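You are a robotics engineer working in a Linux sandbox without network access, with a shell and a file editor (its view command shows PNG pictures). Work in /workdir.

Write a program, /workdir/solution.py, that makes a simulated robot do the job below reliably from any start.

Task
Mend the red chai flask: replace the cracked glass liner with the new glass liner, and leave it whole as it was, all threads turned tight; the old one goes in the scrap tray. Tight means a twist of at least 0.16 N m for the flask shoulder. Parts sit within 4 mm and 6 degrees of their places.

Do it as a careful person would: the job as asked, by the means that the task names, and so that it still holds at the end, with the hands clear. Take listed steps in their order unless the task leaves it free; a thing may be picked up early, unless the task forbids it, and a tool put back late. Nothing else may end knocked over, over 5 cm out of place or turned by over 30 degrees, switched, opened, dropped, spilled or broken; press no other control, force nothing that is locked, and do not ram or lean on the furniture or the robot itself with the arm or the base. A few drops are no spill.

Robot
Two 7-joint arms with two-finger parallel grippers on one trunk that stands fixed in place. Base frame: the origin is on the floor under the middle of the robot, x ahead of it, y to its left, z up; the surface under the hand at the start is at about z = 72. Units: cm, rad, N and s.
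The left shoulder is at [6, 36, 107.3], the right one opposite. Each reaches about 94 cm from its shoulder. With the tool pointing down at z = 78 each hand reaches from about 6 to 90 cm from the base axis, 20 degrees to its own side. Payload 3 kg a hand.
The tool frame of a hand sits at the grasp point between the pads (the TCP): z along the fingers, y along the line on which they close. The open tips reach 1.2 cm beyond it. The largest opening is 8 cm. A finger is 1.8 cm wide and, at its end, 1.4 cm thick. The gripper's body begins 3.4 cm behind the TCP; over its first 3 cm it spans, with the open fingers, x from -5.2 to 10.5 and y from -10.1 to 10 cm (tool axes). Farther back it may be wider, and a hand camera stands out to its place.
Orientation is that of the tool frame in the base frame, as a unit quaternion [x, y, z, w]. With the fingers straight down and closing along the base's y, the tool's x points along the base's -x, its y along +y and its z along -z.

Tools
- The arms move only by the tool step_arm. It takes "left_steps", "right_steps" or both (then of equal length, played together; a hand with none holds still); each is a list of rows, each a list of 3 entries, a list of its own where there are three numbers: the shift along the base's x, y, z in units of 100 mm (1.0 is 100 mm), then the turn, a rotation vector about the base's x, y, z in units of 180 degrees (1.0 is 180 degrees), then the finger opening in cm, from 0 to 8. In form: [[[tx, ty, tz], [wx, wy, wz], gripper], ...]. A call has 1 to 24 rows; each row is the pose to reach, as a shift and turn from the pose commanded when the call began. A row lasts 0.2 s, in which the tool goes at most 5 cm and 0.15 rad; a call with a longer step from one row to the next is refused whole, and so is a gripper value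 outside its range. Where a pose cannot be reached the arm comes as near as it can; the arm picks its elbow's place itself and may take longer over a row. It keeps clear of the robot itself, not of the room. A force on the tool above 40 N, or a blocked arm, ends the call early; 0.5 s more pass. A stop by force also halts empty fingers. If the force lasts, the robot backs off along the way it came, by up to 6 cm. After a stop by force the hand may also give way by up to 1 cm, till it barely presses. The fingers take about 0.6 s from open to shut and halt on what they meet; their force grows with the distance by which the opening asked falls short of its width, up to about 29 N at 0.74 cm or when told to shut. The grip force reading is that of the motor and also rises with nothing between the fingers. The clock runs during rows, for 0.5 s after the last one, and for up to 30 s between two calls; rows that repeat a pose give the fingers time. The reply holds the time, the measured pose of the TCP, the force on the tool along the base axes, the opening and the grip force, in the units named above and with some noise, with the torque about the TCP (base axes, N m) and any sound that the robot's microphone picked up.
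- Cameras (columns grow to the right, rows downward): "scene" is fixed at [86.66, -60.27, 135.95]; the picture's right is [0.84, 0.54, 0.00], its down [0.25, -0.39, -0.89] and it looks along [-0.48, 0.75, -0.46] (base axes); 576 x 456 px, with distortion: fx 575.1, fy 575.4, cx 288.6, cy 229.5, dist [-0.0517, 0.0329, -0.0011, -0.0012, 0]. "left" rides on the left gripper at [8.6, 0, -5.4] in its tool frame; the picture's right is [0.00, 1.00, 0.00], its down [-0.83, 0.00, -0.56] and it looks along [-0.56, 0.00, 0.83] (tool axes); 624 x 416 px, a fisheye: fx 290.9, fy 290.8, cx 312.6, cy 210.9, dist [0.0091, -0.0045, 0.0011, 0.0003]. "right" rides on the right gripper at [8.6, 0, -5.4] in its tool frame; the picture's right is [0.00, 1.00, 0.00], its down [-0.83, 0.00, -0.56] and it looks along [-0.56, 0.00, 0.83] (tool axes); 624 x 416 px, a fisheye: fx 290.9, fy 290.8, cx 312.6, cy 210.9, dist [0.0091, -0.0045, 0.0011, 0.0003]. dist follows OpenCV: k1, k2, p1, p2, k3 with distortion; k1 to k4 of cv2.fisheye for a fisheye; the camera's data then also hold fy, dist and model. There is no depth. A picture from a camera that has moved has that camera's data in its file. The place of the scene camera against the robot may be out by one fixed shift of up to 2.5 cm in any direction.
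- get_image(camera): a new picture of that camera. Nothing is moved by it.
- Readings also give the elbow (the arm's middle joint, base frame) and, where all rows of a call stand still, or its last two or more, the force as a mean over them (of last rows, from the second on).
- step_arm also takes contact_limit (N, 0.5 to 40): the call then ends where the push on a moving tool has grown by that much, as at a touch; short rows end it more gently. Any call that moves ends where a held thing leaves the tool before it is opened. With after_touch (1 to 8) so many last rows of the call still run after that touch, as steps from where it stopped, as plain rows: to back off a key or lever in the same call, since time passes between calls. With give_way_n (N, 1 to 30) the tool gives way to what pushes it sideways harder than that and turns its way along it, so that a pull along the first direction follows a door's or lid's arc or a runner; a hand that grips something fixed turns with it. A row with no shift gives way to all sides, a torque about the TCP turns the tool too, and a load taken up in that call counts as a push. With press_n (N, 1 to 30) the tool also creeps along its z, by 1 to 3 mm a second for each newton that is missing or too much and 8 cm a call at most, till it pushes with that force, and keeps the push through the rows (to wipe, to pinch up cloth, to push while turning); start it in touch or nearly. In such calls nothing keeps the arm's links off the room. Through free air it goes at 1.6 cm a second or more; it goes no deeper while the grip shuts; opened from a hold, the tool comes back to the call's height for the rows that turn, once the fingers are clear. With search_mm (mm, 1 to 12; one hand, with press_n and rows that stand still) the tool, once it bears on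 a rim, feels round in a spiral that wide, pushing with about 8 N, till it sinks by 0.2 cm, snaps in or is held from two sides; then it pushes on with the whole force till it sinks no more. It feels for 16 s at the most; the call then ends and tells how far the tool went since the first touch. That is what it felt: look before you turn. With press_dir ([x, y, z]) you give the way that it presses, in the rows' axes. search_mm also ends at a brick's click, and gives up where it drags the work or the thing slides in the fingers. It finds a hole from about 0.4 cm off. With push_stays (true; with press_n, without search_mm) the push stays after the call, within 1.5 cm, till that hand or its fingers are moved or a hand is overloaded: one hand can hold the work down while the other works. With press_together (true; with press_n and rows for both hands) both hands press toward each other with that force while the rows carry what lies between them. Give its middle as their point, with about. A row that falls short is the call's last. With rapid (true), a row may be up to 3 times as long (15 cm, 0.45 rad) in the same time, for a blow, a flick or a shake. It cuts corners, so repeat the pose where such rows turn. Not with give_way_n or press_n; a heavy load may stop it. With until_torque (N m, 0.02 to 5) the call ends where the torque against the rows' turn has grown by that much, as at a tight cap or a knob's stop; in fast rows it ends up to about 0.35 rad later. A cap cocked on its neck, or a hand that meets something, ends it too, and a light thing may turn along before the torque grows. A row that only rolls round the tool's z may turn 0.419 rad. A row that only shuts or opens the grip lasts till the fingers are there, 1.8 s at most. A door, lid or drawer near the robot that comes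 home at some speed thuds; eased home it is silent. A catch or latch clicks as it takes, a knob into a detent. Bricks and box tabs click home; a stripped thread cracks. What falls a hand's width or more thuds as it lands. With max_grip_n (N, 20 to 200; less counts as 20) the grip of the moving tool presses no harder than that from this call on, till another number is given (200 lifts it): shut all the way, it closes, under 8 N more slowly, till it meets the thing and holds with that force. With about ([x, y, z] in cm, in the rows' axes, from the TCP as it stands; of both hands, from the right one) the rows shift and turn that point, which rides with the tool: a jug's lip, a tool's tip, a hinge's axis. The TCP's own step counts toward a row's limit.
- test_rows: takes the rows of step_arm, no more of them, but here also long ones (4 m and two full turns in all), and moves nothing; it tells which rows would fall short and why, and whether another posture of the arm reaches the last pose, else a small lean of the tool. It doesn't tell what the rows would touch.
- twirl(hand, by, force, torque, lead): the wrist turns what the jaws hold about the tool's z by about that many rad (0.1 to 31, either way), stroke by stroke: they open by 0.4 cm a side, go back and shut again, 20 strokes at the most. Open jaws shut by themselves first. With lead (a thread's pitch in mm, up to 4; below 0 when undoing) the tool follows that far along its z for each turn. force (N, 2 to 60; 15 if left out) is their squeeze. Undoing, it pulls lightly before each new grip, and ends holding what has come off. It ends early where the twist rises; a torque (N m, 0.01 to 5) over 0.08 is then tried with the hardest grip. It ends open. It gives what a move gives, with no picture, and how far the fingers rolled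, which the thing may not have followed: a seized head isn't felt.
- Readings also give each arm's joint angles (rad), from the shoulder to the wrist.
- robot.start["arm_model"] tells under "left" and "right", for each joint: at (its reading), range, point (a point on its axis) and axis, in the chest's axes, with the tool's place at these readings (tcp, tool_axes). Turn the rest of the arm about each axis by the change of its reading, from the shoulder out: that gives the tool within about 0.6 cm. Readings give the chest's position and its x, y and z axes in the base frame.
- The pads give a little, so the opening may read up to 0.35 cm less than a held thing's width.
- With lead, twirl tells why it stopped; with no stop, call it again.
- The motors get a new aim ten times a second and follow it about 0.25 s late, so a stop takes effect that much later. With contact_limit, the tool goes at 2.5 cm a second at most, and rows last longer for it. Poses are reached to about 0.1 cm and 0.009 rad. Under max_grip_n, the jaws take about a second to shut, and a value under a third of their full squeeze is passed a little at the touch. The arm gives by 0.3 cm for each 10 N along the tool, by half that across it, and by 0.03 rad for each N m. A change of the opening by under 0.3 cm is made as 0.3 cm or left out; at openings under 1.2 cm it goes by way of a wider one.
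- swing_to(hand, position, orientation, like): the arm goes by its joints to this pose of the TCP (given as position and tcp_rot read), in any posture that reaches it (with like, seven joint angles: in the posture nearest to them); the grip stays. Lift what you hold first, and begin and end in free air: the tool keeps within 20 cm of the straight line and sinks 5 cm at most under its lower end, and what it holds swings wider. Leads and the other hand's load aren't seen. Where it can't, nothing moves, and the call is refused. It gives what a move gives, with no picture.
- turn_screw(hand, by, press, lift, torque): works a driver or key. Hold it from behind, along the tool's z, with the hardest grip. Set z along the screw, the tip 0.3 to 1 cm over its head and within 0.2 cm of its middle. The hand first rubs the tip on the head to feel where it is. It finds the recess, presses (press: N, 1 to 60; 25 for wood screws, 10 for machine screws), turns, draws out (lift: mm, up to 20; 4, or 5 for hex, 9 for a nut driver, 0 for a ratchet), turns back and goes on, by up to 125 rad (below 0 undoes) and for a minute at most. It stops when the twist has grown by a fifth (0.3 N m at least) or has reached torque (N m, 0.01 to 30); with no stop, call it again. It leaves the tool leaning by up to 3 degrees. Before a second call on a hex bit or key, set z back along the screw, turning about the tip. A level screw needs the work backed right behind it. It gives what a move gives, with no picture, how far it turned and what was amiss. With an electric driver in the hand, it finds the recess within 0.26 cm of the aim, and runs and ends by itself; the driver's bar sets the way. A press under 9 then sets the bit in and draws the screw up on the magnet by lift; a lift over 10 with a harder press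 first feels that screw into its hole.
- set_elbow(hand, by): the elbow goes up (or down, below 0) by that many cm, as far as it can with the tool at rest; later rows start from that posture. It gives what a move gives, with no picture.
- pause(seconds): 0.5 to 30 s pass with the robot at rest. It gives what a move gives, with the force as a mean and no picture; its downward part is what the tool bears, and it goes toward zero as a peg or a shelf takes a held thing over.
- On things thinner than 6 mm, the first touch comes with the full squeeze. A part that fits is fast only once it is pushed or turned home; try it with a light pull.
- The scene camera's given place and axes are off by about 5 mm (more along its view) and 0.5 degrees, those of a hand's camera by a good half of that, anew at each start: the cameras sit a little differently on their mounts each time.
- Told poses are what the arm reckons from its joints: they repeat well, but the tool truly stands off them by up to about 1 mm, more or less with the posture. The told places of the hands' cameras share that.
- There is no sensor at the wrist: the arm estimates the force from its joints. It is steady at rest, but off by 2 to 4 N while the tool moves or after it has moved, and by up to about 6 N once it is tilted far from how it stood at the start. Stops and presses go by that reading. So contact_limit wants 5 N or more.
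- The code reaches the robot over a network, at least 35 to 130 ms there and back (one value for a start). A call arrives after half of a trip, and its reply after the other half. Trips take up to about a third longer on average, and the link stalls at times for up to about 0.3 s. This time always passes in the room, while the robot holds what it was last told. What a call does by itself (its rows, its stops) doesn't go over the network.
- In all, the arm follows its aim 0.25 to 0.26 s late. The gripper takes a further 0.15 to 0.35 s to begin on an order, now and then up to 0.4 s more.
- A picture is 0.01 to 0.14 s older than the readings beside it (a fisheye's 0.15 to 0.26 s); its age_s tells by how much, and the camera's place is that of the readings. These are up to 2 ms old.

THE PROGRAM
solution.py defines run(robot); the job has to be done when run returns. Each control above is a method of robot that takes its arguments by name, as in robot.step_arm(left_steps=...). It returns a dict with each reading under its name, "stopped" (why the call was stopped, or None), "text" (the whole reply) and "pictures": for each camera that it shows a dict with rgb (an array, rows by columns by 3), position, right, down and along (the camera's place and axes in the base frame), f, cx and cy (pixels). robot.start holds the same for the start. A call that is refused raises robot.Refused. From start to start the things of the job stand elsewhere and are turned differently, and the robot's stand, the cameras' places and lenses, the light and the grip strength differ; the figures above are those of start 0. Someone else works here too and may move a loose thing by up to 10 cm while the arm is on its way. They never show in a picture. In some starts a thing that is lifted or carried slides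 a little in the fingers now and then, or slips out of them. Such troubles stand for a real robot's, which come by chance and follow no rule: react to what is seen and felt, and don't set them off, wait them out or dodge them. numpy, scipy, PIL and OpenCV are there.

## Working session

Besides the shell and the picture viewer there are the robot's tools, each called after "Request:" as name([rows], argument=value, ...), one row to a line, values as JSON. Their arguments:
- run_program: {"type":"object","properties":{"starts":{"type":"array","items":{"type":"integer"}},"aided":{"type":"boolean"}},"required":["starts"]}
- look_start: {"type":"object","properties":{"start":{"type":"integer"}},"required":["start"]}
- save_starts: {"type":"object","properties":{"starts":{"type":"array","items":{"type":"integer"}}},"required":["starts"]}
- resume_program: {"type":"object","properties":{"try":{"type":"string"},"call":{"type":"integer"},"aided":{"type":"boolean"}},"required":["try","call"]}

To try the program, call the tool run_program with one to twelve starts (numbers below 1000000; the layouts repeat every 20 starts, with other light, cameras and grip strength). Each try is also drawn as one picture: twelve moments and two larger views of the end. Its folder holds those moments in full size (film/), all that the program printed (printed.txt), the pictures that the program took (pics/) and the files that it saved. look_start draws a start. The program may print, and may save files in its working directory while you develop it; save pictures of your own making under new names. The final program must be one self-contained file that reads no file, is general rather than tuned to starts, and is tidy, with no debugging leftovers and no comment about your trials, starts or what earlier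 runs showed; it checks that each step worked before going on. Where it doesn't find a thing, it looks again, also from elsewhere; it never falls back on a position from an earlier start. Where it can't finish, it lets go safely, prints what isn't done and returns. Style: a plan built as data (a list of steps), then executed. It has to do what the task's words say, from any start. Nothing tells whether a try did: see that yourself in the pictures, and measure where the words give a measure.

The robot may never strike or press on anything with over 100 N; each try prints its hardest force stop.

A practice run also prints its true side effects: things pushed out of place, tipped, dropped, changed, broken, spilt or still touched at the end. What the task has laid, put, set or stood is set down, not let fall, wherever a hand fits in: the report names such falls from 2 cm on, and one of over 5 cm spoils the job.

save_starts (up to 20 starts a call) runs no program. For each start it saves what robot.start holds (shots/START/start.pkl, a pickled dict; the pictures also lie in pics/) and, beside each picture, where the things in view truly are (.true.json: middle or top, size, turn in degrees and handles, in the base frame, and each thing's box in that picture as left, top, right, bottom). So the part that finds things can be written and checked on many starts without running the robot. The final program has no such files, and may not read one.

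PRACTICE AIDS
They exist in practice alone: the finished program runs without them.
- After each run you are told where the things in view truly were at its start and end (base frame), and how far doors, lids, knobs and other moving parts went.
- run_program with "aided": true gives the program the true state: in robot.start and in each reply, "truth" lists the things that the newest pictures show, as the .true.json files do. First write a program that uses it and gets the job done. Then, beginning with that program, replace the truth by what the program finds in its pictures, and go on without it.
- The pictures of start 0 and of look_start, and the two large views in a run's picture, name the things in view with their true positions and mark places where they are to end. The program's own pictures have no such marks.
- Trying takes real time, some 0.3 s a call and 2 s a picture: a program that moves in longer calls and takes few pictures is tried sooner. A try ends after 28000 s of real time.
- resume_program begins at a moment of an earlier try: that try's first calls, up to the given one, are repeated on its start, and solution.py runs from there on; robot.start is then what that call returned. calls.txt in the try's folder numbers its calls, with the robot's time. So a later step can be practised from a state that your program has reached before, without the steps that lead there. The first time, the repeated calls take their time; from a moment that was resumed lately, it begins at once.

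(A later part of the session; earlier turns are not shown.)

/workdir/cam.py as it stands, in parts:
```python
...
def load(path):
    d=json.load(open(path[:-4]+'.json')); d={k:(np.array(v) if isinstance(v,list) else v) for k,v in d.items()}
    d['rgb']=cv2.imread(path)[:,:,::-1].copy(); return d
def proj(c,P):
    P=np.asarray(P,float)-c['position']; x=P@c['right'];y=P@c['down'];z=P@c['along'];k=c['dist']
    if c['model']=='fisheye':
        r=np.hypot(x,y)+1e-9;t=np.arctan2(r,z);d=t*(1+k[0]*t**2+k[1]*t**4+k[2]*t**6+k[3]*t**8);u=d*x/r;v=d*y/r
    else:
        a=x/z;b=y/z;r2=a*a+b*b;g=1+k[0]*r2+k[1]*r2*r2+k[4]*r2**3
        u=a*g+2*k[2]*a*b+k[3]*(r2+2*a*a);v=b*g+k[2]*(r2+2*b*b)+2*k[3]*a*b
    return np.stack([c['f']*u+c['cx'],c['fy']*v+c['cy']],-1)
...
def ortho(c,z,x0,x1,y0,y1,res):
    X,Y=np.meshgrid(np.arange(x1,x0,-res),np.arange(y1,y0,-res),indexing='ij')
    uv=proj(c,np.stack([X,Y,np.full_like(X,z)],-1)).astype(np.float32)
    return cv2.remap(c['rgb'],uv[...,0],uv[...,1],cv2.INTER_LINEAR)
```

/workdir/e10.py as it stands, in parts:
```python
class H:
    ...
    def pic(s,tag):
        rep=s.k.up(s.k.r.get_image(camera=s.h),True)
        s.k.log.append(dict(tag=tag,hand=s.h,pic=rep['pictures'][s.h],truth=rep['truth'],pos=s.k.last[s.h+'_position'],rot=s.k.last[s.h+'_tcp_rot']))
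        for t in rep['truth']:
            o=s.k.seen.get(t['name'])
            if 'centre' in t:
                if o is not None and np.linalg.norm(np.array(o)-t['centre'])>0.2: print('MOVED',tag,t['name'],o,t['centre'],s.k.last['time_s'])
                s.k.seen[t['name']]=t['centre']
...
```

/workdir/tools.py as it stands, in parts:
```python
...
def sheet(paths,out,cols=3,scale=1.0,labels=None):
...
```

View /workdir/tmp/a.png

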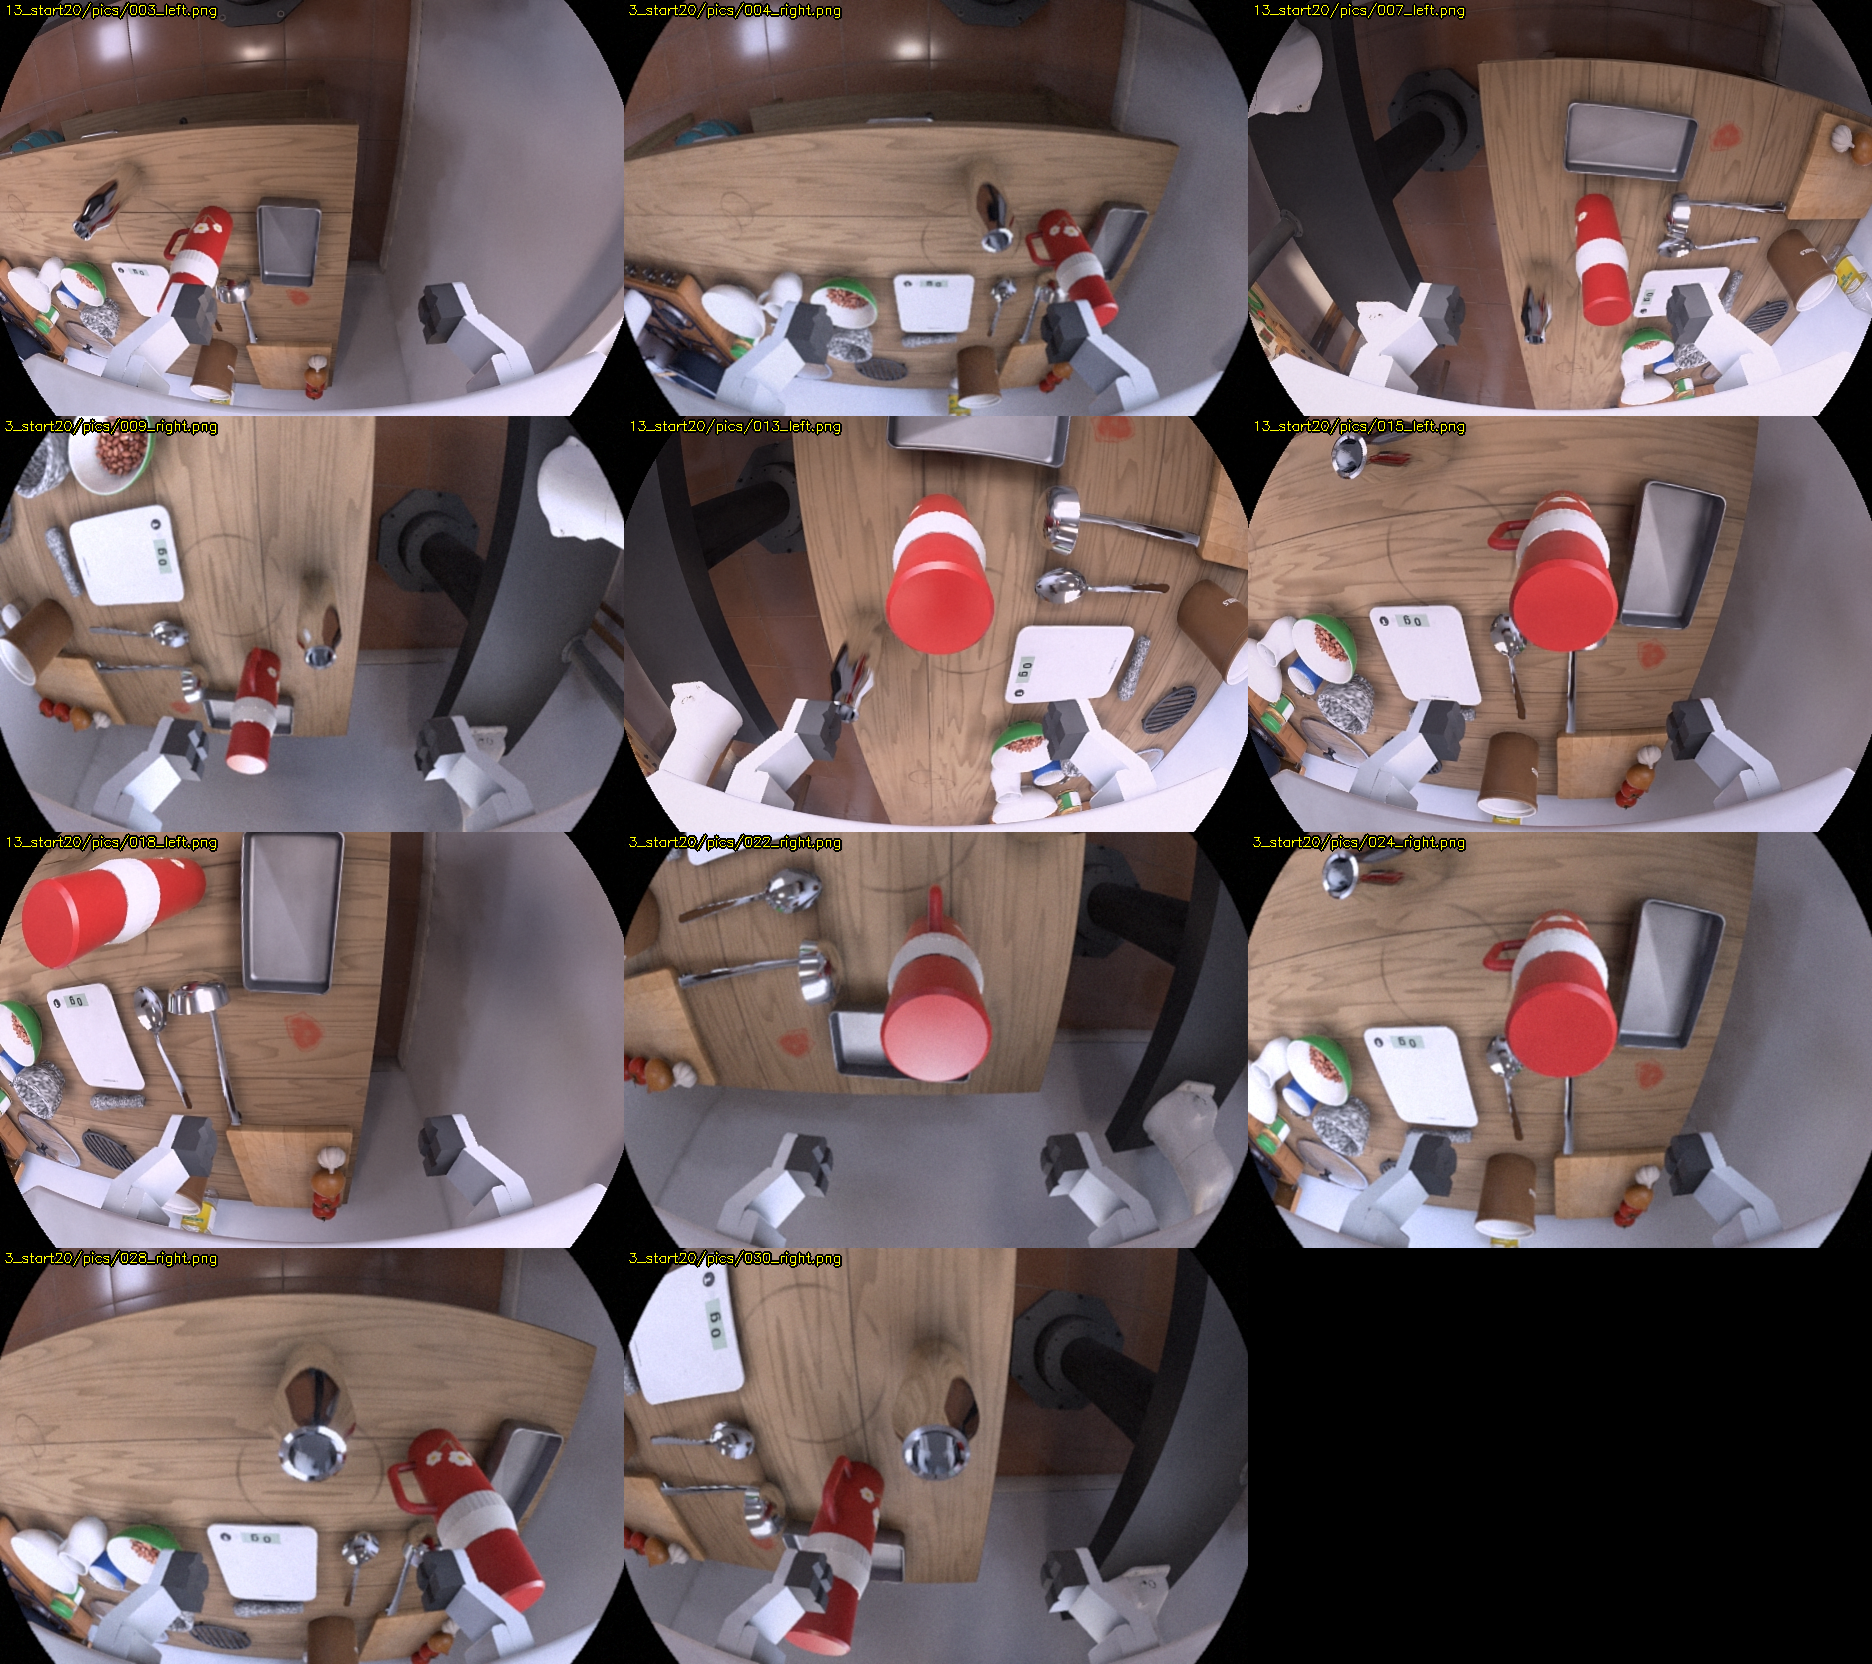

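Request:
run_program(starts=[21,22,23,24,25,26,27,28,29,30,31,32], aided=true)

```text
start 21: the program ran to its end; ended at 35 s after 25 calls; force stops 0; side effects: none; picture: runs/014_start21/film.png
truly, at the start (base frame, cm): new glass liner middle [54.7, -10.5, 80.6], turned -158.0 degrees; flask shoulder middle [49.5, 3.0, 88.3], turned -90.0 degrees; red flask cup middle [49.5, 3.0, 91.8], turned -90.0 degrees; scrap top [43.6, 20.7, 72.4], turned -91.0 degrees; kitchen scale tare button middle [63.9, -26.0, 73.9], slid to -0.0 (shut 0.0, open 0.2); flask casing middle [49.5, 1.0, 79.0], turned -90.0 degrees; kitchen scale middle [72.5, -20.5, 72.9], turned -90.0 degrees; groundnut bowl middle [67.5, -40.0, 75.4], turned 180.0 degrees; serving spoon middle [76.0, -5.0, 73.1], turned 180.0 degrees
truly, at the end (base frame, cm): new glass liner middle [54.7, -10.5, 80.6], turned -158.0 degrees; flask shoulder middle [49.5, 3.0, 88.3], turned -90.0 degrees; red flask cup middle [49.5, 3.0, 91.8], turned -90.0 degrees; scrap top [43.6, 20.7, 72.4], turned -91.0 degrees; flask casing middle [49.5, 1.0, 79.0], turned -90.0 degrees; kitchen scale tare button middle [63.9, -26.0, 73.9], slid to -0.0 (shut 0.0, open 0.2); serving spoon middle [76.0, -5.0, 73.1], turned 180.0 degrees; ladle middle [76.0, 5.0, 76.4], turned 180.0 degrees; kitchen scale middle [72.5, -20.5, 72.9], turned -90.0 degrees; groundnut bowl middle [67.5, -40.0, 75.4], turned 180.0 degrees; scrap tray middle [43.6, 20.7, 73.7], turned -91.0 degrees; pestle middle [87.5, -22.0, 73.9], turned -85.0 degrees
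truly, parts that move: kitchen scale tare button slides from 0 (shut) to 2 (open) mm: -0 at the start, -0 to -0 on the way, -0 at the end
flask [49.5  3. ] liner [  5.2 -13.5] tray [-5.9 17.7] -91.0 -90.0

start 22: the program ran to its end; ended at 32 s after 25 calls; force stops 0; side effects: none; picture: runs/014_start22/film.png
truly, at the start (base frame, cm): new glass liner middle [48.1, 6.4, 80.6], turned 119.0 degrees; flask shoulder middle [59.5, 13.0, 88.3], turned -90.0 degrees; red flask cup middle [59.5, 13.0, 91.8], turned -90.0 degrees; scrap top [59.9, 29.7, 72.4], turned -86.0 degrees; flask casing middle [59.5, 11.0, 79.0], turned -90.0 degrees; scrap tray middle [59.9, 29.7, 73.7], turned -86.0 degrees
truly, at the end (base frame, cm): new glass liner middle [48.1, 6.4, 80.6], turned 119.0 degrees; flask shoulder middle [59.5, 13.0, 88.3], turned -90.0 degrees; red flask cup middle [59.5, 13.0, 91.8], turned -90.0 degrees; scrap top [59.9, 29.7, 72.4], turned -86.0 degrees; flask casing middle [59.5, 11.0, 79.0], turned -90.0 degrees; scrap tray middle [59.9, 29.7, 73.7], turned -86.0 degrees; ladle middle [86.0, 15.0, 76.4], turned 180.0 degrees; serving spoon middle [86.0, 5.0, 73.1], turned 180.0 degrees; kitchen scale tare button middle [73.9, -16.0, 73.9], slid to -0.0 (shut 0.0, open 0.2)
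truly, parts that move: kitchen scale tare button slides from 0 (shut) to 2 (open) mm: -0 at the start, -0 to -0 on the way, -0 at the end
flask [59.5 13. ] liner [-11.4  -6.6] tray [ 0.4 16.7] -86.0 -90.0

start 23: the program ran to its end; ended at 37 s after 25 calls; force stops 0; side effects: none; picture: runs/014_start23/film.png
truly, at the start (base frame, cm): new glass liner middle [61.6, -7.9, 80.6], turned -165.0 degrees; flask shoulder middle [59.5, 8.0, 88.3], turned -90.0 degrees; red flask cup middle [59.5, 8.0, 91.8], turned -90.0 degrees; scrap top [55.8, 18.8, 72.4], turned -89.0 degrees
truly, at the end (base frame, cm): new glass liner middle [61.6, -7.9, 80.6], turned -165.0 degrees; flask shoulder middle [59.5, 8.0, 88.3], turned -90.0 degrees; red flask cup middle [59.5, 8.0, 91.8], turned -90.0 degrees; scrap top [55.8, 18.8, 72.4], turned -89.0 degrees; flask casing middle [59.5, 6.0, 79.0], turned -90.0 degrees; kitchen scale tare button middle [73.9, -21.0, 73.9], slid to -0.0 (shut 0.0, open 0.2); serving spoon middle [86.0, 0.0, 73.1], turned 180.0 degrees; kitchen scale middle [82.5, -15.5, 72.9], turned -90.0 degrees; ladle middle [86.0, 10.0, 76.4], turned 180.0 degrees; scrap tray middle [55.8, 18.8, 73.7], turned -89.0 degrees; left table drawer middle [63.4, -21.7, 61.6], slid to 0.0 (shut 0.0, open 32.0); groundnut bowl middle [77.5, -35.0, 75.4], turned 180.0 degrees; pestle middle [97.5, -17.0, 73.9], turned -85.0 degrees
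truly, parts that move: kitchen scale tare button slides from 0 (shut) to 2 (open) mm: -0 at the start, -0 to -0 on the way, -0 at the end; left table drawer slides from 0 (shut) to 320 (open) mm: 0 at the start, 0 to 0 on the way, 0 at the end
flask [59.5  8. ] liner [  2.1 -15.9] tray [-3.7 10.8] -89.0 -90.0

start 24: the program ran to its end; ended at 36 s after 25 calls; force stops 0; side effects: none; picture: runs/014_start24/film.png
truly, at the start (base frame, cm): new glass liner middle [50.5, -22.6, 80.6], turned -39.0 degrees; flask shoulder middle [49.5, 3.0, 88.3], turned -90.0 degrees; red flask cup middle [49.5, 3.0, 91.8], turned -90.0 degrees; scrap top [56.2, 21.9, 72.4], turned -90.0 degrees; kitchen scale tare button middle [63.9, -26.0, 73.9], slid to -0.0 (shut 0.0, open 0.2); flask casing middle [49.5, 1.0, 79.0], turned -90.0 degrees; kitchen scale middle [72.5, -20.5, 72.9], turned -90.0 degrees; scrap tray middle [56.2, 21.9, 73.7], turned -90.0 degrees; serving spoon middle [76.0, -5.0, 73.1], turned 180.0 degrees; groundnut bowl middle [67.5, -40.0, 75.4], turned 180.0 degrees; ladle middle [76.0, 5.0, 76.4], turned 180.0 degrees
truly, at the end (base frame, cm): new glass liner middle [50.5, -22.6, 80.6], turned -39.0 degrees; flask shoulder middle [49.5, 3.0, 88.3], turned -90.0 degrees; red flask cup middle [49.5, 3.0, 91.8], turned -90.0 degrees; scrap top [56.2, 21.9, 72.4], turned -90.0 degrees; kitchen scale tare button middle [63.9, -26.0, 73.9], slid to -0.0 (shut 0.0, open 0.2); flask casing middle [49.5, 1.0, 79.0], turned -90.0 degrees; kitchen scale middle [72.5, -20.5, 72.9], turned -90.0 degrees; groundnut bowl middle [67.5, -40.0, 75.4], turned 180.0 degrees; serving spoon middle [76.0, -5.0, 73.1], turned 180.0 degrees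; ladle middle [76.0, 5.0, 76.4], turned 180.0 degrees; scrap tray middle [56.2, 21.9, 73.7], turned -90.0 degrees; milk jug middle [66.5, -56.5, 77.0], turned -80.0 degrees; mortar middle [82.5, -42.5, 76.5], turned 180.0 degrees; pestle middle [87.5, -22.0, 73.9], turned -85.0 degrees
truly, parts that move: kitchen scale tare button slides from 0 (shut) to 2 (open) mm: -0 at the start, -0 to -0 on the way, -0 at the end
flask [49.5  3. ] liner [  1.  -25.6] tray [ 6.7 18.9] -90.0 -90.0

start 25: the program ran to its end; ended at 34 s after 25 calls; force stops 0; side effects: none; picture: runs/014_start25/film.png
truly, at the start (base frame, cm): new glass liner middle [35.1, -12.4, 80.6], turned -49.0 degrees; flask shoulder middle [44.5, 3.0, 88.3], turned -90.0 degrees; red flask cup middle [44.5, 3.0, 91.8], turned -90.0 degrees; scrap top [38.7, 16.1, 72.4], turned -85.0 degrees; kitchen scale tare button middle [58.9, -26.0, 73.9], slid to -0.0 (shut 0.0, open 0.2); kitchen scale middle [67.5, -20.5, 72.9], turned -90.0 degrees; serving spoon middle [71.0, -5.0, 73.1], turned 180.0 degrees; flask casing middle [44.5, 1.0, 79.0], turned -90.0 degrees; scrap tray middle [38.7, 16.1, 73.7], turned -85.0 degrees; ladle middle [71.0, 5.0, 76.4], turned 180.0 degrees; groundnut bowl middle [62.5, -40.0, 75.4], turned 180.0 degrees; pestle middle [82.5, -22.0, 73.9], turned -85.0 degrees
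truly, at the end (base frame, cm): new glass liner middle [35.1, -12.4, 80.6], turned -49.0 degrees; flask shoulder middle [44.5, 3.0, 88.3], turned -90.0 degrees; red flask cup middle [44.5, 3.0, 91.8], turned -90.0 degrees; scrap top [38.7, 16.1, 72.4], turned -85.0 degrees; flask casing middle [44.5, 1.0, 79.0], turned -90.0 degrees; kitchen scale tare button middle [58.9, -26.0, 73.9], slid to -0.0 (shut 0.0, open 0.2); scrap tray middle [38.7, 16.1, 73.7], turned -85.0 degrees; ladle middle [71.0, 5.0, 76.4], turned 180.0 degrees; serving spoon middle [71.0, -5.0, 73.1], turned 180.0 degrees; kitchen scale middle [67.5, -20.5, 72.9], turned -90.0 degrees; groundnut bowl middle [62.5, -40.0, 75.4], turned 180.0 degrees
truly, parts that move: kitchen scale tare button slides from 0 (shut) to 2 (open) mm: -0 at the start, -0 to -0 on the way, -0 at the end
flask [44.5  3. ] liner [ -9.4 -15.4] tray [-5.8 13.1] -85.0 -90.0

start 26: the program ran to its end; ended at 37 s after 25 calls; force stops 0; side effects: none; picture: runs/014_start26/film.png
truly, at the start (base frame, cm): new glass liner middle [43.2, -14.4, 80.6], turned -116.0 degrees; flask shoulder middle [44.5, 3.0, 88.3], turned -90.0 degrees; red flask cup middle [44.5, 3.0, 91.8], turned -90.0 degrees; scrap top [39.8, 18.0, 72.4], turned -71.0 degrees; kitchen scale tare button middle [58.9, -26.0, 73.9], slid to -0.0 (shut 0.0, open 0.2); kitchen scale middle [67.5, -20.5, 72.9], turned -90.0 degrees; serving spoon middle [71.0, -5.0, 73.1], turned 180.0 degrees; flask casing middle [44.5, 1.0, 79.0], turned -90.0 degrees; ladle middle [71.0, 5.0, 76.4], turned 180.0 degrees
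truly, at the end (base frame, cm): new glass liner middle [43.2, -14.4, 80.6], turned -116.0 degrees; flask shoulder middle [44.5, 3.0, 88.3], turned -90.0 degrees; red flask cup middle [44.5, 3.0, 91.8], turned -90.0 degrees; scrap top [39.8, 18.0, 72.4], turned -71.0 degrees; flask casing middle [44.5, 1.0, 79.0], turned -90.0 degrees; kitchen scale tare button middle [58.9, -26.0, 73.9], slid to -0.0 (shut 0.0, open 0.2); serving spoon middle [71.0, -5.0, 73.1], turned 180.0 degrees; kitchen scale middle [67.5, -20.5, 72.9], turned -90.0 degrees; ladle middle [71.0, 5.0, 76.4], turned 180.0 degrees; groundnut bowl middle [62.5, -40.0, 75.4], turned 180.0 degrees; scrap tray middle [39.8, 18.0, 73.7], turned -71.0 degrees
truly, parts that move: kitchen scale tare button slides from 0 (shut) to 2 (open) mm: -0 at the start, -0 to -0 on the way, -0 at the end
flask [44.5  3. ] liner [ -1.3 -17.4] tray [-4.7 15. ] -71.0 -90.0

start 27: the program ran to its end; ended at 35 s after 25 calls; force stops 0; side effects: none; picture: runs/014_start27/film.png
truly, at the start (base frame, cm): new glass liner middle [59.8, -22.0, 80.6], turned -155.0 degrees; flask shoulder middle [59.5, 3.0, 88.3], turned -90.0 degrees; red flask cup middle [59.5, 3.0, 91.8], turned -90.0 degrees; scrap top [65.0, 17.6, 72.4], turned -96.0 degrees; kitchen scale tare button middle [73.9, -26.0, 73.9], slid to -0.0 (shut 0.0, open 0.2); scrap tray middle [65.0, 17.6, 73.7], turned -96.0 degrees; flask casing middle [59.5, 1.0, 79.0], turned -90.0 degrees
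truly, at the end (base frame, cm): new glass liner middle [59.8, -22.0, 80.6], turned -155.0 degrees; flask shoulder middle [59.5, 3.0, 88.3], turned -90.0 degrees; red flask cup middle [59.5, 3.0, 91.8], turned -90.0 degrees; scrap top [65.0, 17.6, 72.4], turned -96.0 degrees; kitchen scale tare button middle [73.9, -26.0, 73.9], slid to -0.0 (shut 0.0, open 0.2); flask casing middle [59.5, 1.0, 79.0], turned -90.0 degrees; kitchen scale middle [82.5, -20.5, 72.9], turned -90.0 degrees; groundnut bowl middle [77.5, -40.0, 75.4], turned 180.0 degrees; serving spoon middle [86.0, -5.0, 73.1], turned 180.0 degrees; ladle middle [86.0, 5.0, 76.4], turned 180.0 degrees; milk jug middle [76.5, -56.5, 77.0], turned -80.0 degrees; mortar middle [92.5, -42.5, 76.5], turned 180.0 degrees; pestle middle [97.5, -22.0, 73.9], turned -85.0 degrees
truly, parts that move: kitchen scale tare button slides from 0 (shut) to 2 (open) mm: -0 at the start, -0 to -0 on the way, -0 at the end
flask [59.5  3. ] liner [  0.3 -25. ] tray [ 5.5 14.6] -96.0 -90.0

start 28: the program ran to its end; ended at 34 s after 25 calls; force stops 0; side effects: none; picture: runs/014_start28/film.png
truly, at the start (base frame, cm): new glass liner middle [47.1, -8.9, 80.6], turned -67.0 degrees; flask shoulder middle [54.5, 8.0, 88.3], turned -90.0 degrees; red flask cup middle [54.5, 8.0, 91.8], turned -90.0 degrees; scrap top [49.9, 23.5, 72.4], turned -105.0 degrees; kitchen scale tare button middle [68.9, -21.0, 73.9], slid to -0.0 (shut 0.0, open 0.2); flask casing middle [54.5, 6.0, 79.0], turned -90.0 degrees; kitchen scale middle [77.5, -15.5, 72.9], turned -90.0 degrees; serving spoon middle [81.0, 0.0, 73.1], turned 180.0 degrees; groundnut bowl middle [72.5, -35.0, 75.4], turned 180.0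 degrees; scrap tray middle [49.9, 23.5, 73.7], turned -105.0 degrees; ladle middle [81.0, 10.0, 76.4], turned 180.0 degrees
truly, at the end (base frame, cm): new glass liner middle [47.1, -8.9, 80.6], turned -67.0 degrees; flask shoulder middle [54.5, 8.0, 88.3], turned -90.0 degrees; red flask cup middle [54.5, 8.0, 91.8], turned -90.0 degrees; scrap top [49.9, 23.5, 72.4], turned -105.0 degrees; flask casing middle [54.5, 6.0, 79.0], turned -90.0 degrees; kitchen scale tare button middle [68.9, -21.0, 73.9], slid to -0.0 (shut 0.0, open 0.2); serving spoon middle [81.0, 0.0, 73.1], turned 180.0 degrees; ladle middle [81.0, 10.0, 76.4], turned 180.0 degrees; kitchen scale middle [77.5, -15.5, 72.9], turned -90.0 degrees; scrap tray middle [49.9, 23.5, 73.7], turned -105.0 degrees; groundnut bowl middle [72.5, -35.0, 75.4], turned 180.0 degrees
truly, parts that move: kitchen scale tare button slides from 0 (shut) to 2 (open) mm: -0 at the start, -0 to -0 on the way, -0 at the end
flask [54.5  8. ] liner [ -7.4 -16.9] tray [-4.6 15.5] -105.0 -90.0

start 29: the program ran to its end; ended at 34 s after 25 calls; force stops 0; side effects: none; picture: runs/014_start29/film.png
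truly, at the start (base frame, cm): new glass liner middle [58.2, -10.8, 80.6], turned -161.0 degrees; flask shoulder middle [59.5, 3.0, 88.3], turned -90.0 degrees; red flask cup middle [59.5, 3.0, 91.8], turned -90.0 degrees; scrap top [53.9, 20.4, 72.4], turned -86.0 degrees; flask casing middle [59.5, 1.0, 79.0], turned -90.0 degrees; scrap tray middle [53.9, 20.4, 73.7], turned -86.0 degrees
truly, at the end (base frame, cm): new glass liner middle [58.2, -10.8, 80.6], turned -161.0 degrees; flask shoulder middle [59.5, 3.0, 88.3], turned -90.0 degrees; red flask cup middle [59.5, 3.0, 91.8], turned -90.0 degrees; scrap top [53.9, 20.4, 72.4], turned -86.0 degrees; flask casing middle [59.5, 1.0, 79.0], turned -90.0 degrees; kitchen scale tare button middle [73.9, -26.0, 73.9], slid to -0.0 (shut 0.0, open 0.2); ladle middle [86.0, 5.0, 76.4], turned 180.0 degrees; serving spoon middle [86.0, -5.0, 73.1], turned 180.0 degrees; kitchen scale middle [82.5, -20.5, 72.9], turned -90.0 degrees; scrap tray middle [53.9, 20.4, 73.7], turned -86.0 degrees; groundnut bowl middle [77.5, -40.0, 75.4], turned 180.0 degrees
truly, parts that move: kitchen scale tare button slides from 0 (shut) to 2 (open) mm: -0 at the start, -0 to -0 on the way, -0 at the end
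flask [59.5  3. ] liner [ -1.3 -13.8] tray [-5.6 17.4] -86.0 -90.0

start 30: the program ran to its end; ended at 35 s after 25 calls; force stops 0; side effects: none; picture: runs/014_start30/film.png
truly, at the start (base frame, cm): new glass liner middle [36.7, -15.9, 80.6], turned 157.0 degrees; flask shoulder middle [44.5, 3.0, 88.3], turned -90.0 degrees; red flask cup middle [44.5, 3.0, 91.8], turned -90.0 degrees; scrap top [41.0, 16.9, 72.4], turned -72.0 degrees; scrap tray middle [41.0, 16.9, 73.7], turned -72.0 degrees; flask casing middle [44.5, 1.0, 79.0], turned -90.0 degrees; kitchen scale tare button middle [58.9, -26.0, 73.9], slid to -0.0 (shut 0.0, open 0.2); ladle middle [71.0, 5.0, 76.4], turned 180.0 degrees; groundnut bowl middle [62.5, -40.0, 75.4], turned 180.0 degrees; kitchen scale middle [67.5, -20.5, 72.9], turned -90.0 degrees
truly, at the end (base frame, cm): new glass liner middle [36.7, -15.9, 80.6], turned 157.0 degrees; flask shoulder middle [44.5, 3.0, 88.3], turned -90.0 degrees; red flask cup middle [44.5, 3.0, 91.8], turned -90.0 degrees; scrap top [41.0, 16.9, 72.4], turned -72.0 degrees; flask casing middle [44.5, 1.0, 79.0], turned -90.0 degrees; kitchen scale tare button middle [58.9, -26.0, 73.9], slid to -0.0 (shut 0.0, open 0.2); kitchen scale middle [67.5, -20.5, 72.9], turned -90.0 degrees; serving spoon middle [71.0, -5.0, 73.1], turned 180.0 degrees; ladle middle [71.0, 5.0, 76.4], turned 180.0 degrees; scrap tray middle [41.0, 16.9, 73.7], turned -72.0 degrees; groundnut bowl middle [62.5, -40.0, 75.4], turned 180.0 degrees
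truly, parts that move: kitchen scale tare button slides from 0 (shut) to 2 (open) mm: -0 at the start, -0 to -0 on the way, -0 at the end
flask [44.5  3. ] liner [ -7.8 -18.9] tray [-3.5 13.9] -72.0 -90.0

start 31: the program ran to its end; ended at 35 s after 25 calls; force stops 0; side effects: none; picture: runs/014_start31/film.png
truly, at the start (base frame, cm): new glass liner middle [41.1, -21.7, 80.6], turned 116.0 degrees; flask shoulder middle [49.5, 3.0, 88.3], turned -90.0 degrees; red flask cup middle [49.5, 3.0, 91.8], turned -90.0 degrees; scrap top [47.5, 16.0, 72.4], turned -90.0 degrees; scrap tray middle [47.5, 16.0, 73.7], turned -90.0 degrees; flask casing middle [49.5, 1.0, 79.0], turned -90.0 degrees
truly, at the end (base frame, cm): new glass liner middle [41.1, -21.7, 80.6], turned 116.0 degrees; flask shoulder middle [49.5, 3.0, 88.3], turned -90.0 degrees; red flask cup middle [49.5, 3.0, 91.8], turned -90.0 degrees; scrap top [47.5, 16.0, 72.4], turned -90.0 degrees; flask casing middle [49.5, 1.0, 79.0], turned -90.0 degrees; kitchen scale tare button middle [63.9, -26.0, 73.9], slid to -0.0 (shut 0.0, open 0.2); groundnut bowl middle [67.5, -40.0, 75.4], turned 180.0 degrees; kitchen scale middle [72.5, -20.5, 72.9], turned -90.0 degrees; serving spoon middle [76.0, -5.0, 73.1], turned 180.0 degrees; scrap tray middle [47.5, 16.0, 73.7], turned -90.0 degrees; ladle middle [76.0, 5.0, 76.4], turned 180.0 degrees
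truly, parts that move: kitchen scale tare button slides from 0 (shut) to 2 (open) mm: -0 at the start, -0 to -0 on the way, -0 at the end
flask [49.5  3. ] liner [ -8.4 -24.7] tray [-2. 13.] -90.0 -90.0

start 32: the program ran to its end; ended at 36 s after 25 calls; force stops 0; side effects: none; picture: runs/014_start32/film.png
truly, at the start (base frame, cm): new glass liner middle [43.4, -11.1, 80.6], turned -52.0 degrees; flask shoulder middle [54.5, 8.0, 88.3], turned -90.0 degrees; red flask cup middle [54.5, 8.0, 91.8], turned -90.0 degrees; scrap top [54.1, 23.5, 72.4], turned -81.0 degrees; kitchen scale tare button middle [68.9, -21.0, 73.9], slid to -0.0 (shut 0.0, open 0.2); flask casing middle [54.5, 6.0, 79.0], turned -90.0 degrees; kitchen scale middle [77.5, -15.5, 72.9], turned -90.0 degrees; serving spoon middle [81.0, 0.0, 73.1], turned 180.0 degrees; ladle middle [81.0, 10.0, 76.4], turned 180.0 degrees; groundnut bowl middle [72.5, -35.0, 75.4], turned 180.0 degrees; scrap tray middle [54.1, 23.5, 73.7], turned -81.0 degrees
truly, at the end (base frame, cm): new glass liner middle [43.4, -11.1, 80.6], turned -52.0 degrees; flask shoulder middle [54.5, 8.0, 88.3], turned -90.0 degrees; red flask cup middle [54.5, 8.0, 91.8], turned -90.0 degrees; scrap top [54.1, 23.5, 72.4], turned -81.0 degrees; flask casing middle [54.5, 6.0, 79.0], turned -90.0 degrees; kitchen scale tare button middle [68.9, -21.0, 73.9], slid to -0.0 (shut 0.0, open 0.2); scrap tray middle [54.1, 23.5, 73.7], turned -81.0 degrees; kitchen scale middle [77.5, -15.5, 72.9], turned -90.0 degrees; serving spoon middle [81.0, 0.0, 73.1], turned 180.0 degrees; ladle middle [81.0, 10.0, 76.4], turned 180.0 degrees; groundnut bowl middle [72.5, -35.0, 75.4], turned 180.0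 degrees
truly, parts that move: kitchen scale tare button slides from 0 (shut) to 2 (open) mm: -0 at the start, -0 to -0 on the way, -0 at the end
flask [54.5  8. ] liner [-11.1 -19.1] tray [-0.4 15.5] -81.0 -90.0
```

```bash
cd /workdir && cat > data.py <<'EOF'
import pickle,glob,numpy as np
def logs(pat='runs/01[34]_*'):
    out=[]
    for d in sorted(glob.glob(pat)):
        L=pickle.load(open(d+'/log.pkl','rb'));T={}
        for e in L:
            e['pic']={k:(np.array(v) if isinstance(v,list) else v) for k,v in e['pic'].items()}
            for t in e['truth']: T[t['name']]=t
        out.append((d,L,T))
    return out
EOF
cat > t2.py <<'EOF'
from data import *;from cam import *;from tools import *
D=logs();ims=[];lab=[]
for d,L,T in D[:8]:
    c=T['red flask cup']['centre'];l=T['new glass liner']['centre']
    for e in [L[5],L[7]]:
        ims.append(ortho(e['pic'],94.6,c[0]-4.5,c[0]+4.5,c[1]-4.5,c[1]+4.5,0.04)[:,:,::-1]);lab.append(d[-2:])
    for e in L[9:11]:
        ims.append(ortho(e['pic'],89.2,l[0]-3,l[0]+3,l[1]-3,l[1]+3,0.0267)[:,:,::-1]);lab.append(d[-2:])
sheet(ims,'tmp/a.png',8,1,lab)
for d,L,T in D:
    c=np.array(T['red flask cup']['centre']);t=np.array(T['scrap tray']['centre'])
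    s=''
    for e in [L[0],L[1],L[2]]:
        im=cv2.GaussianBlur(e['pic']['rgb'],(0,0),1.5).astype(float)+4
        for P in ([c[0]-12,c[1]+1,72],[t[0],t[1],72.4],[c[0]-3,c[1],91.5]):
            u,v=np.clip(proj(e['pic'],P).astype(int),0,[623,415]);r,g,b=im[v,u];s+='%5.2f %5.2f %3d |'%(np.log(r/g),np.log(g/b),g)
        s+='|'
    print(s)
EOF
python3 t2.py
```

```text
 0.26  0.17 127 | 0.07 -0.09 111 | 0.00 -0.14 207 || 0.20  0.14 116 | 0.02 -0.10 119 | 1.26 -0.11  36 || 0.25  0.16 120 | 0.08 -0.07 132 | 0.31  0.11 114 ||
 0.21  0.15 131 | 0.02 -0.13 154 | 0.97  0.06  53 || 0.20  0.12 137 |-0.03 -0.12 163 | 1.26 -0.05  37 || 0.21  0.14 130 | 0.02 -0.10 165 | 0.24  0.12 135 ||
 0.21  0.20 123 | 0.02 -0.07 132 | 1.17  0.00  43 || 0.25  0.17 132 | 0.07 -0.06 146 | 1.16 -0.04  50 || 0.22  0.19 114 | 0.03 -0.07 143 | 0.29  0.14 109 ||
 0.20  0.17 120 | 0.02 -0.10 129 | 1.24 -0.03  36 || 0.18  0.15 120 |-0.06 -0.13 126 | 1.15 -0.07  40 || 0.20  0.15 126 | 0.04 -0.03 183 | 0.26  0.14 110 ||
 0.23  0.18 125 | 0.06 -0.07 104 | 1.09  0.06  52 || 0.20  0.20 104 | 0.02 -0.05 107 | 1.31 -0.03  32 || 0.24  0.18 120 | 0.10 -0.04 127 | 0.50  0.13 110 ||
 0.14  0.11 124 |-0.04 -0.13 140 | 0.97 -0.04  47 || 0.15  0.09 144 |-0.03 -0.12 209 | 1.15 -0.09  41 || 0.13  0.11 115 |-0.04 -0.13 122 | 1.13 -0.11  45 ||
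 0.19  0.13 122 | 0.03 -0.10 125 | 1.17 -0.04  45 || 0.13  0.04 132 |-0.05 -0.17 192 | 0.91 -0.18  56 || 0.19  0.13 118 | 0.03 -0.09 115 | 1.17 -0.08  51 ||
 0.17  0.13 139 |-0.04 -0.16 135 | 0.70 -0.12  69 || 0.19  0.14 140 |-0.02 -0.14 131 | 1.20 -0.07  42 || 0.17  0.12 138 | 0.00 -0.10 177 | 0.61  0.05  78 ||
 0.27  0.18 149 | 0.05 -0.15 132 | 1.26 -0.07  44 || 0.18  0.12 173 |-0.03 -0.13 188 | 1.24 -0.13  45 || 0.27  0.17 140 | 0.06 -0.13 143 | 0.59  0.13  80 ||
 0.20  0.16 116 | 0.01 -0.13 116 |-0.01 -0.17  69 || 0.24  0.16 146 | 0.05 -0.08 160 | 1.30 -0.04  47 || 0.19  0.14 121 | 0.01 -0.11 156 | 0.99  0.00  58 ||
 0.22  0.17 125 | 0.08 -0.02 166 | 1.07  0.00  45 || 0.16  0.11 123 |-0.04 -0.11 160 | 1.05 -0.09  43 || 0.22  0.19 118 | 0.08 -0.03 149 | 1.19 -0.08  48 ||
 0.17  0.12 143 |-0.01 -0.11 162 | 1.14 -0.07  41 || 0.14  0.10 157 |-0.05 -0.11 198 | 1.15 -0.07  39 || 0.17  0.12 137 | 0.00 -0.08 180 | 1.23 -0.12  46 ||
 0.23  0.18 132 | 0.04 -0.07 126 | 1.21 -0.10  47 || 0.24  0.16 135 | 0.00 -0.12 120 | 1.15 -0.11  52 || 0.23  0.18 130 | 0.04 -0.02 174 | 0.68  0.07  85 ||
```

View /workdir/tmp/a.png

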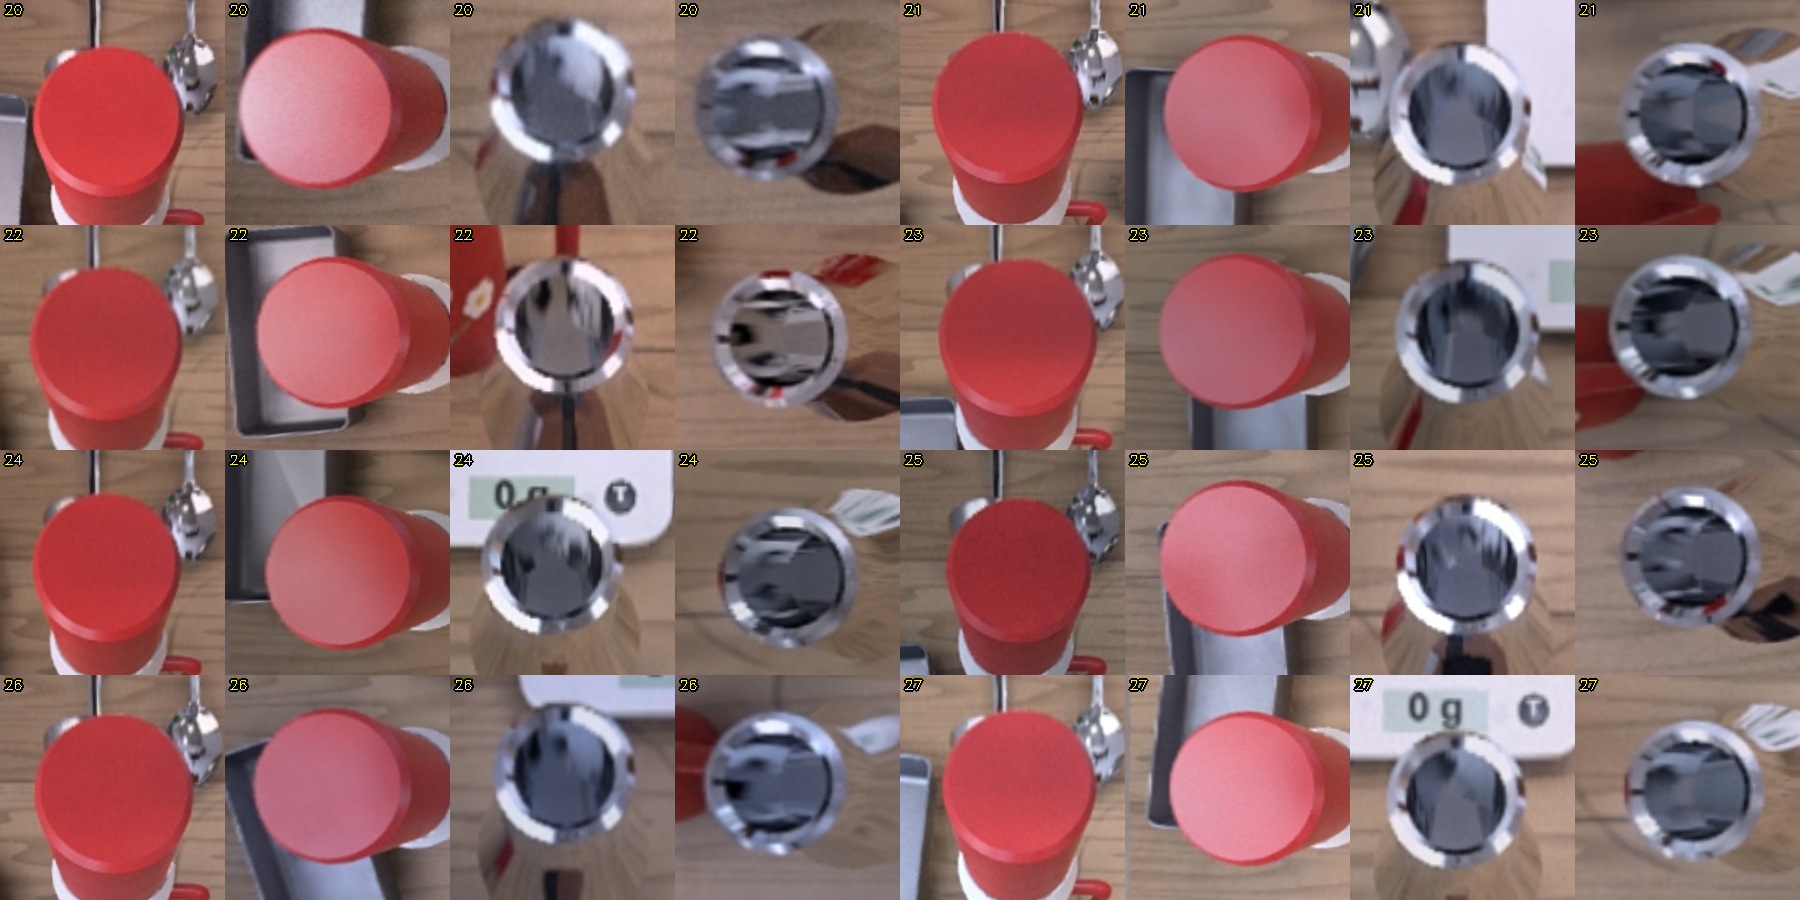

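```bash
cd /workdir && cat > v1.py <<'EOF'
import numpy as np, cv2
TABLE=72.0
def blur(image, sigma):
    return cv2.GaussianBlur(np.asarray(image, np.float32), (0, 0), sigma)

def edge_field(image, sigma):
    smooth = blur(image, sigma)
    gx, gy = (cv2.Sobel(smooth, cv2.CV_32F, dx, 1 - dx, scale=1 / 8) for dx in (1, 0))
    xx, yy, xy = (gx * gx).sum(-1), (gy * gy).sum(-1), (gx * gy).sum(-1)
    return np.dstack([xx - yy, 2 * xy]) / (blur(xx + yy, 3 * sigma) + (0.03 / sigma) ** 2)[..., None] / 2

class View:
    def __init__(self, picture, shift=(0, 0, 0)):
        self.axes = np.array([picture[key] for key in ("right", "down", "along")], float)
        self.told = np.array(picture["position"], float)
        self.shift = shift
        self.focal = np.array([picture["f"], picture["fy"]])
        self.middle = np.array([picture["cx"], picture["cy"]])
        self.dist = picture["dist"]
        self.image = np.log(np.asarray(picture["rgb"], np.float32) + 6)
        self.edges = edge_field(self.image, 0.9)
        r, g, b = cv2.split(blur(self.image, 1.0))
        rg, gb = r - g, g - b
        warm = (rg + gb > 0.12) & (abs(rg - gb - 0.06) < 0.12) & (g > np.log(60))
        wood_rg, wood_gb, wood_g = (np.median(c[warm]) if warm.any() else usual for c, usual in ((rg, 0.2), (gb, 0.15), (g, 4.8)))
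        rg, gb, g = rg - wood_rg, gb - wood_gb, g - wood_g
        self.wood0=(wood_rg,wood_gb,np.exp(wood_g))
        self.colours = {
            "wood": (abs(rg - gb) < 0.09) & (rg + gb > -0.17) & (rg + gb < 0.25) & (g > -0.7) & (g < 0.45),
            "red": (rg - gb > 0.5) & (gb < 0.1),
            "orange": (gb > 0.4) & (rg > 0.1),
            "grey": (rg + gb < -0.2) & (abs(rg - gb) < 0.2),
        }
        self.colours["white"] = self.colours["grey"] & (g > 0)
    @property
    def eye(self): return self.told + np.asarray(self.shift) @ self.axes
    def pixels(self, points):
        p = (points - self.eye) @ self.axes.T
        r = np.hypot(p[..., 0], p[..., 1]) + 1e-9
        t = np.arctan2(r, p[..., 2])
        bent = t * np.polyval([*self.dist[::-1], 1], t * t)
        return (p[..., :2] * (bent / r)[..., None] * self.focal + self.middle).astype(np.float32)
    def read(self, layer, points):
        uv = self.pixels(points)
        return cv2.remap(np.asarray(layer, np.float32), uv[..., 0], uv[..., 1], cv2.INTER_LINEAR)
def grid(lo, hi, step, z):
    x, y = np.meshgrid(np.arange(lo[0], hi[0], step), np.arange(lo[1], hi[1], step))
    return np.dstack([x, y, np.full_like(x, z)])
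EOF
cat > t3.py <<'EOF'
from data import *;from v1 import *;from tools import *
D=logs();ims=[];lab=[]
for d,L,T in D[:12]:
    V=[View(e['pic']) for e in L[:9]]
    G=grid((15,-65),(105,55),0.5,72.)
    n=sum(v.read(v.colours['wood'],G) for v in V)
    G2=G+[0,0,6]
    m=sum(v.read(v.colours['wood'],G2) for v in V)
    a=np.dstack([n>0.9,n>1.9,n>2.9]).astype(np.uint8)*255;b=np.dstack([m>0.9,m>1.9,m>2.9]).astype(np.uint8)*255
    ims+= [a[::-1],b[::-1]];lab+=[d[-2:]]*2
sheet(ims,'tmp/a.png',8,1.3,lab)
ims=[]
for d,L,T in D[:12:2]:
  for e in (L[1],L[2],L[3]):
    v=View(e['pic']);im=e['pic']['rgb'][:,:,::-1].copy()
    for k,c in dict(wood=(0,160,0),red=(255,0,255),orange=(0,255,255),grey=(120,120,120),white=(255,255,255)).items(): im[v.colours[k]]=c
    ims.append(im)
sheet(ims,'tmp/b.png',5,0.6)
EOF
python3 t3.py
```

```text
(no output)
```

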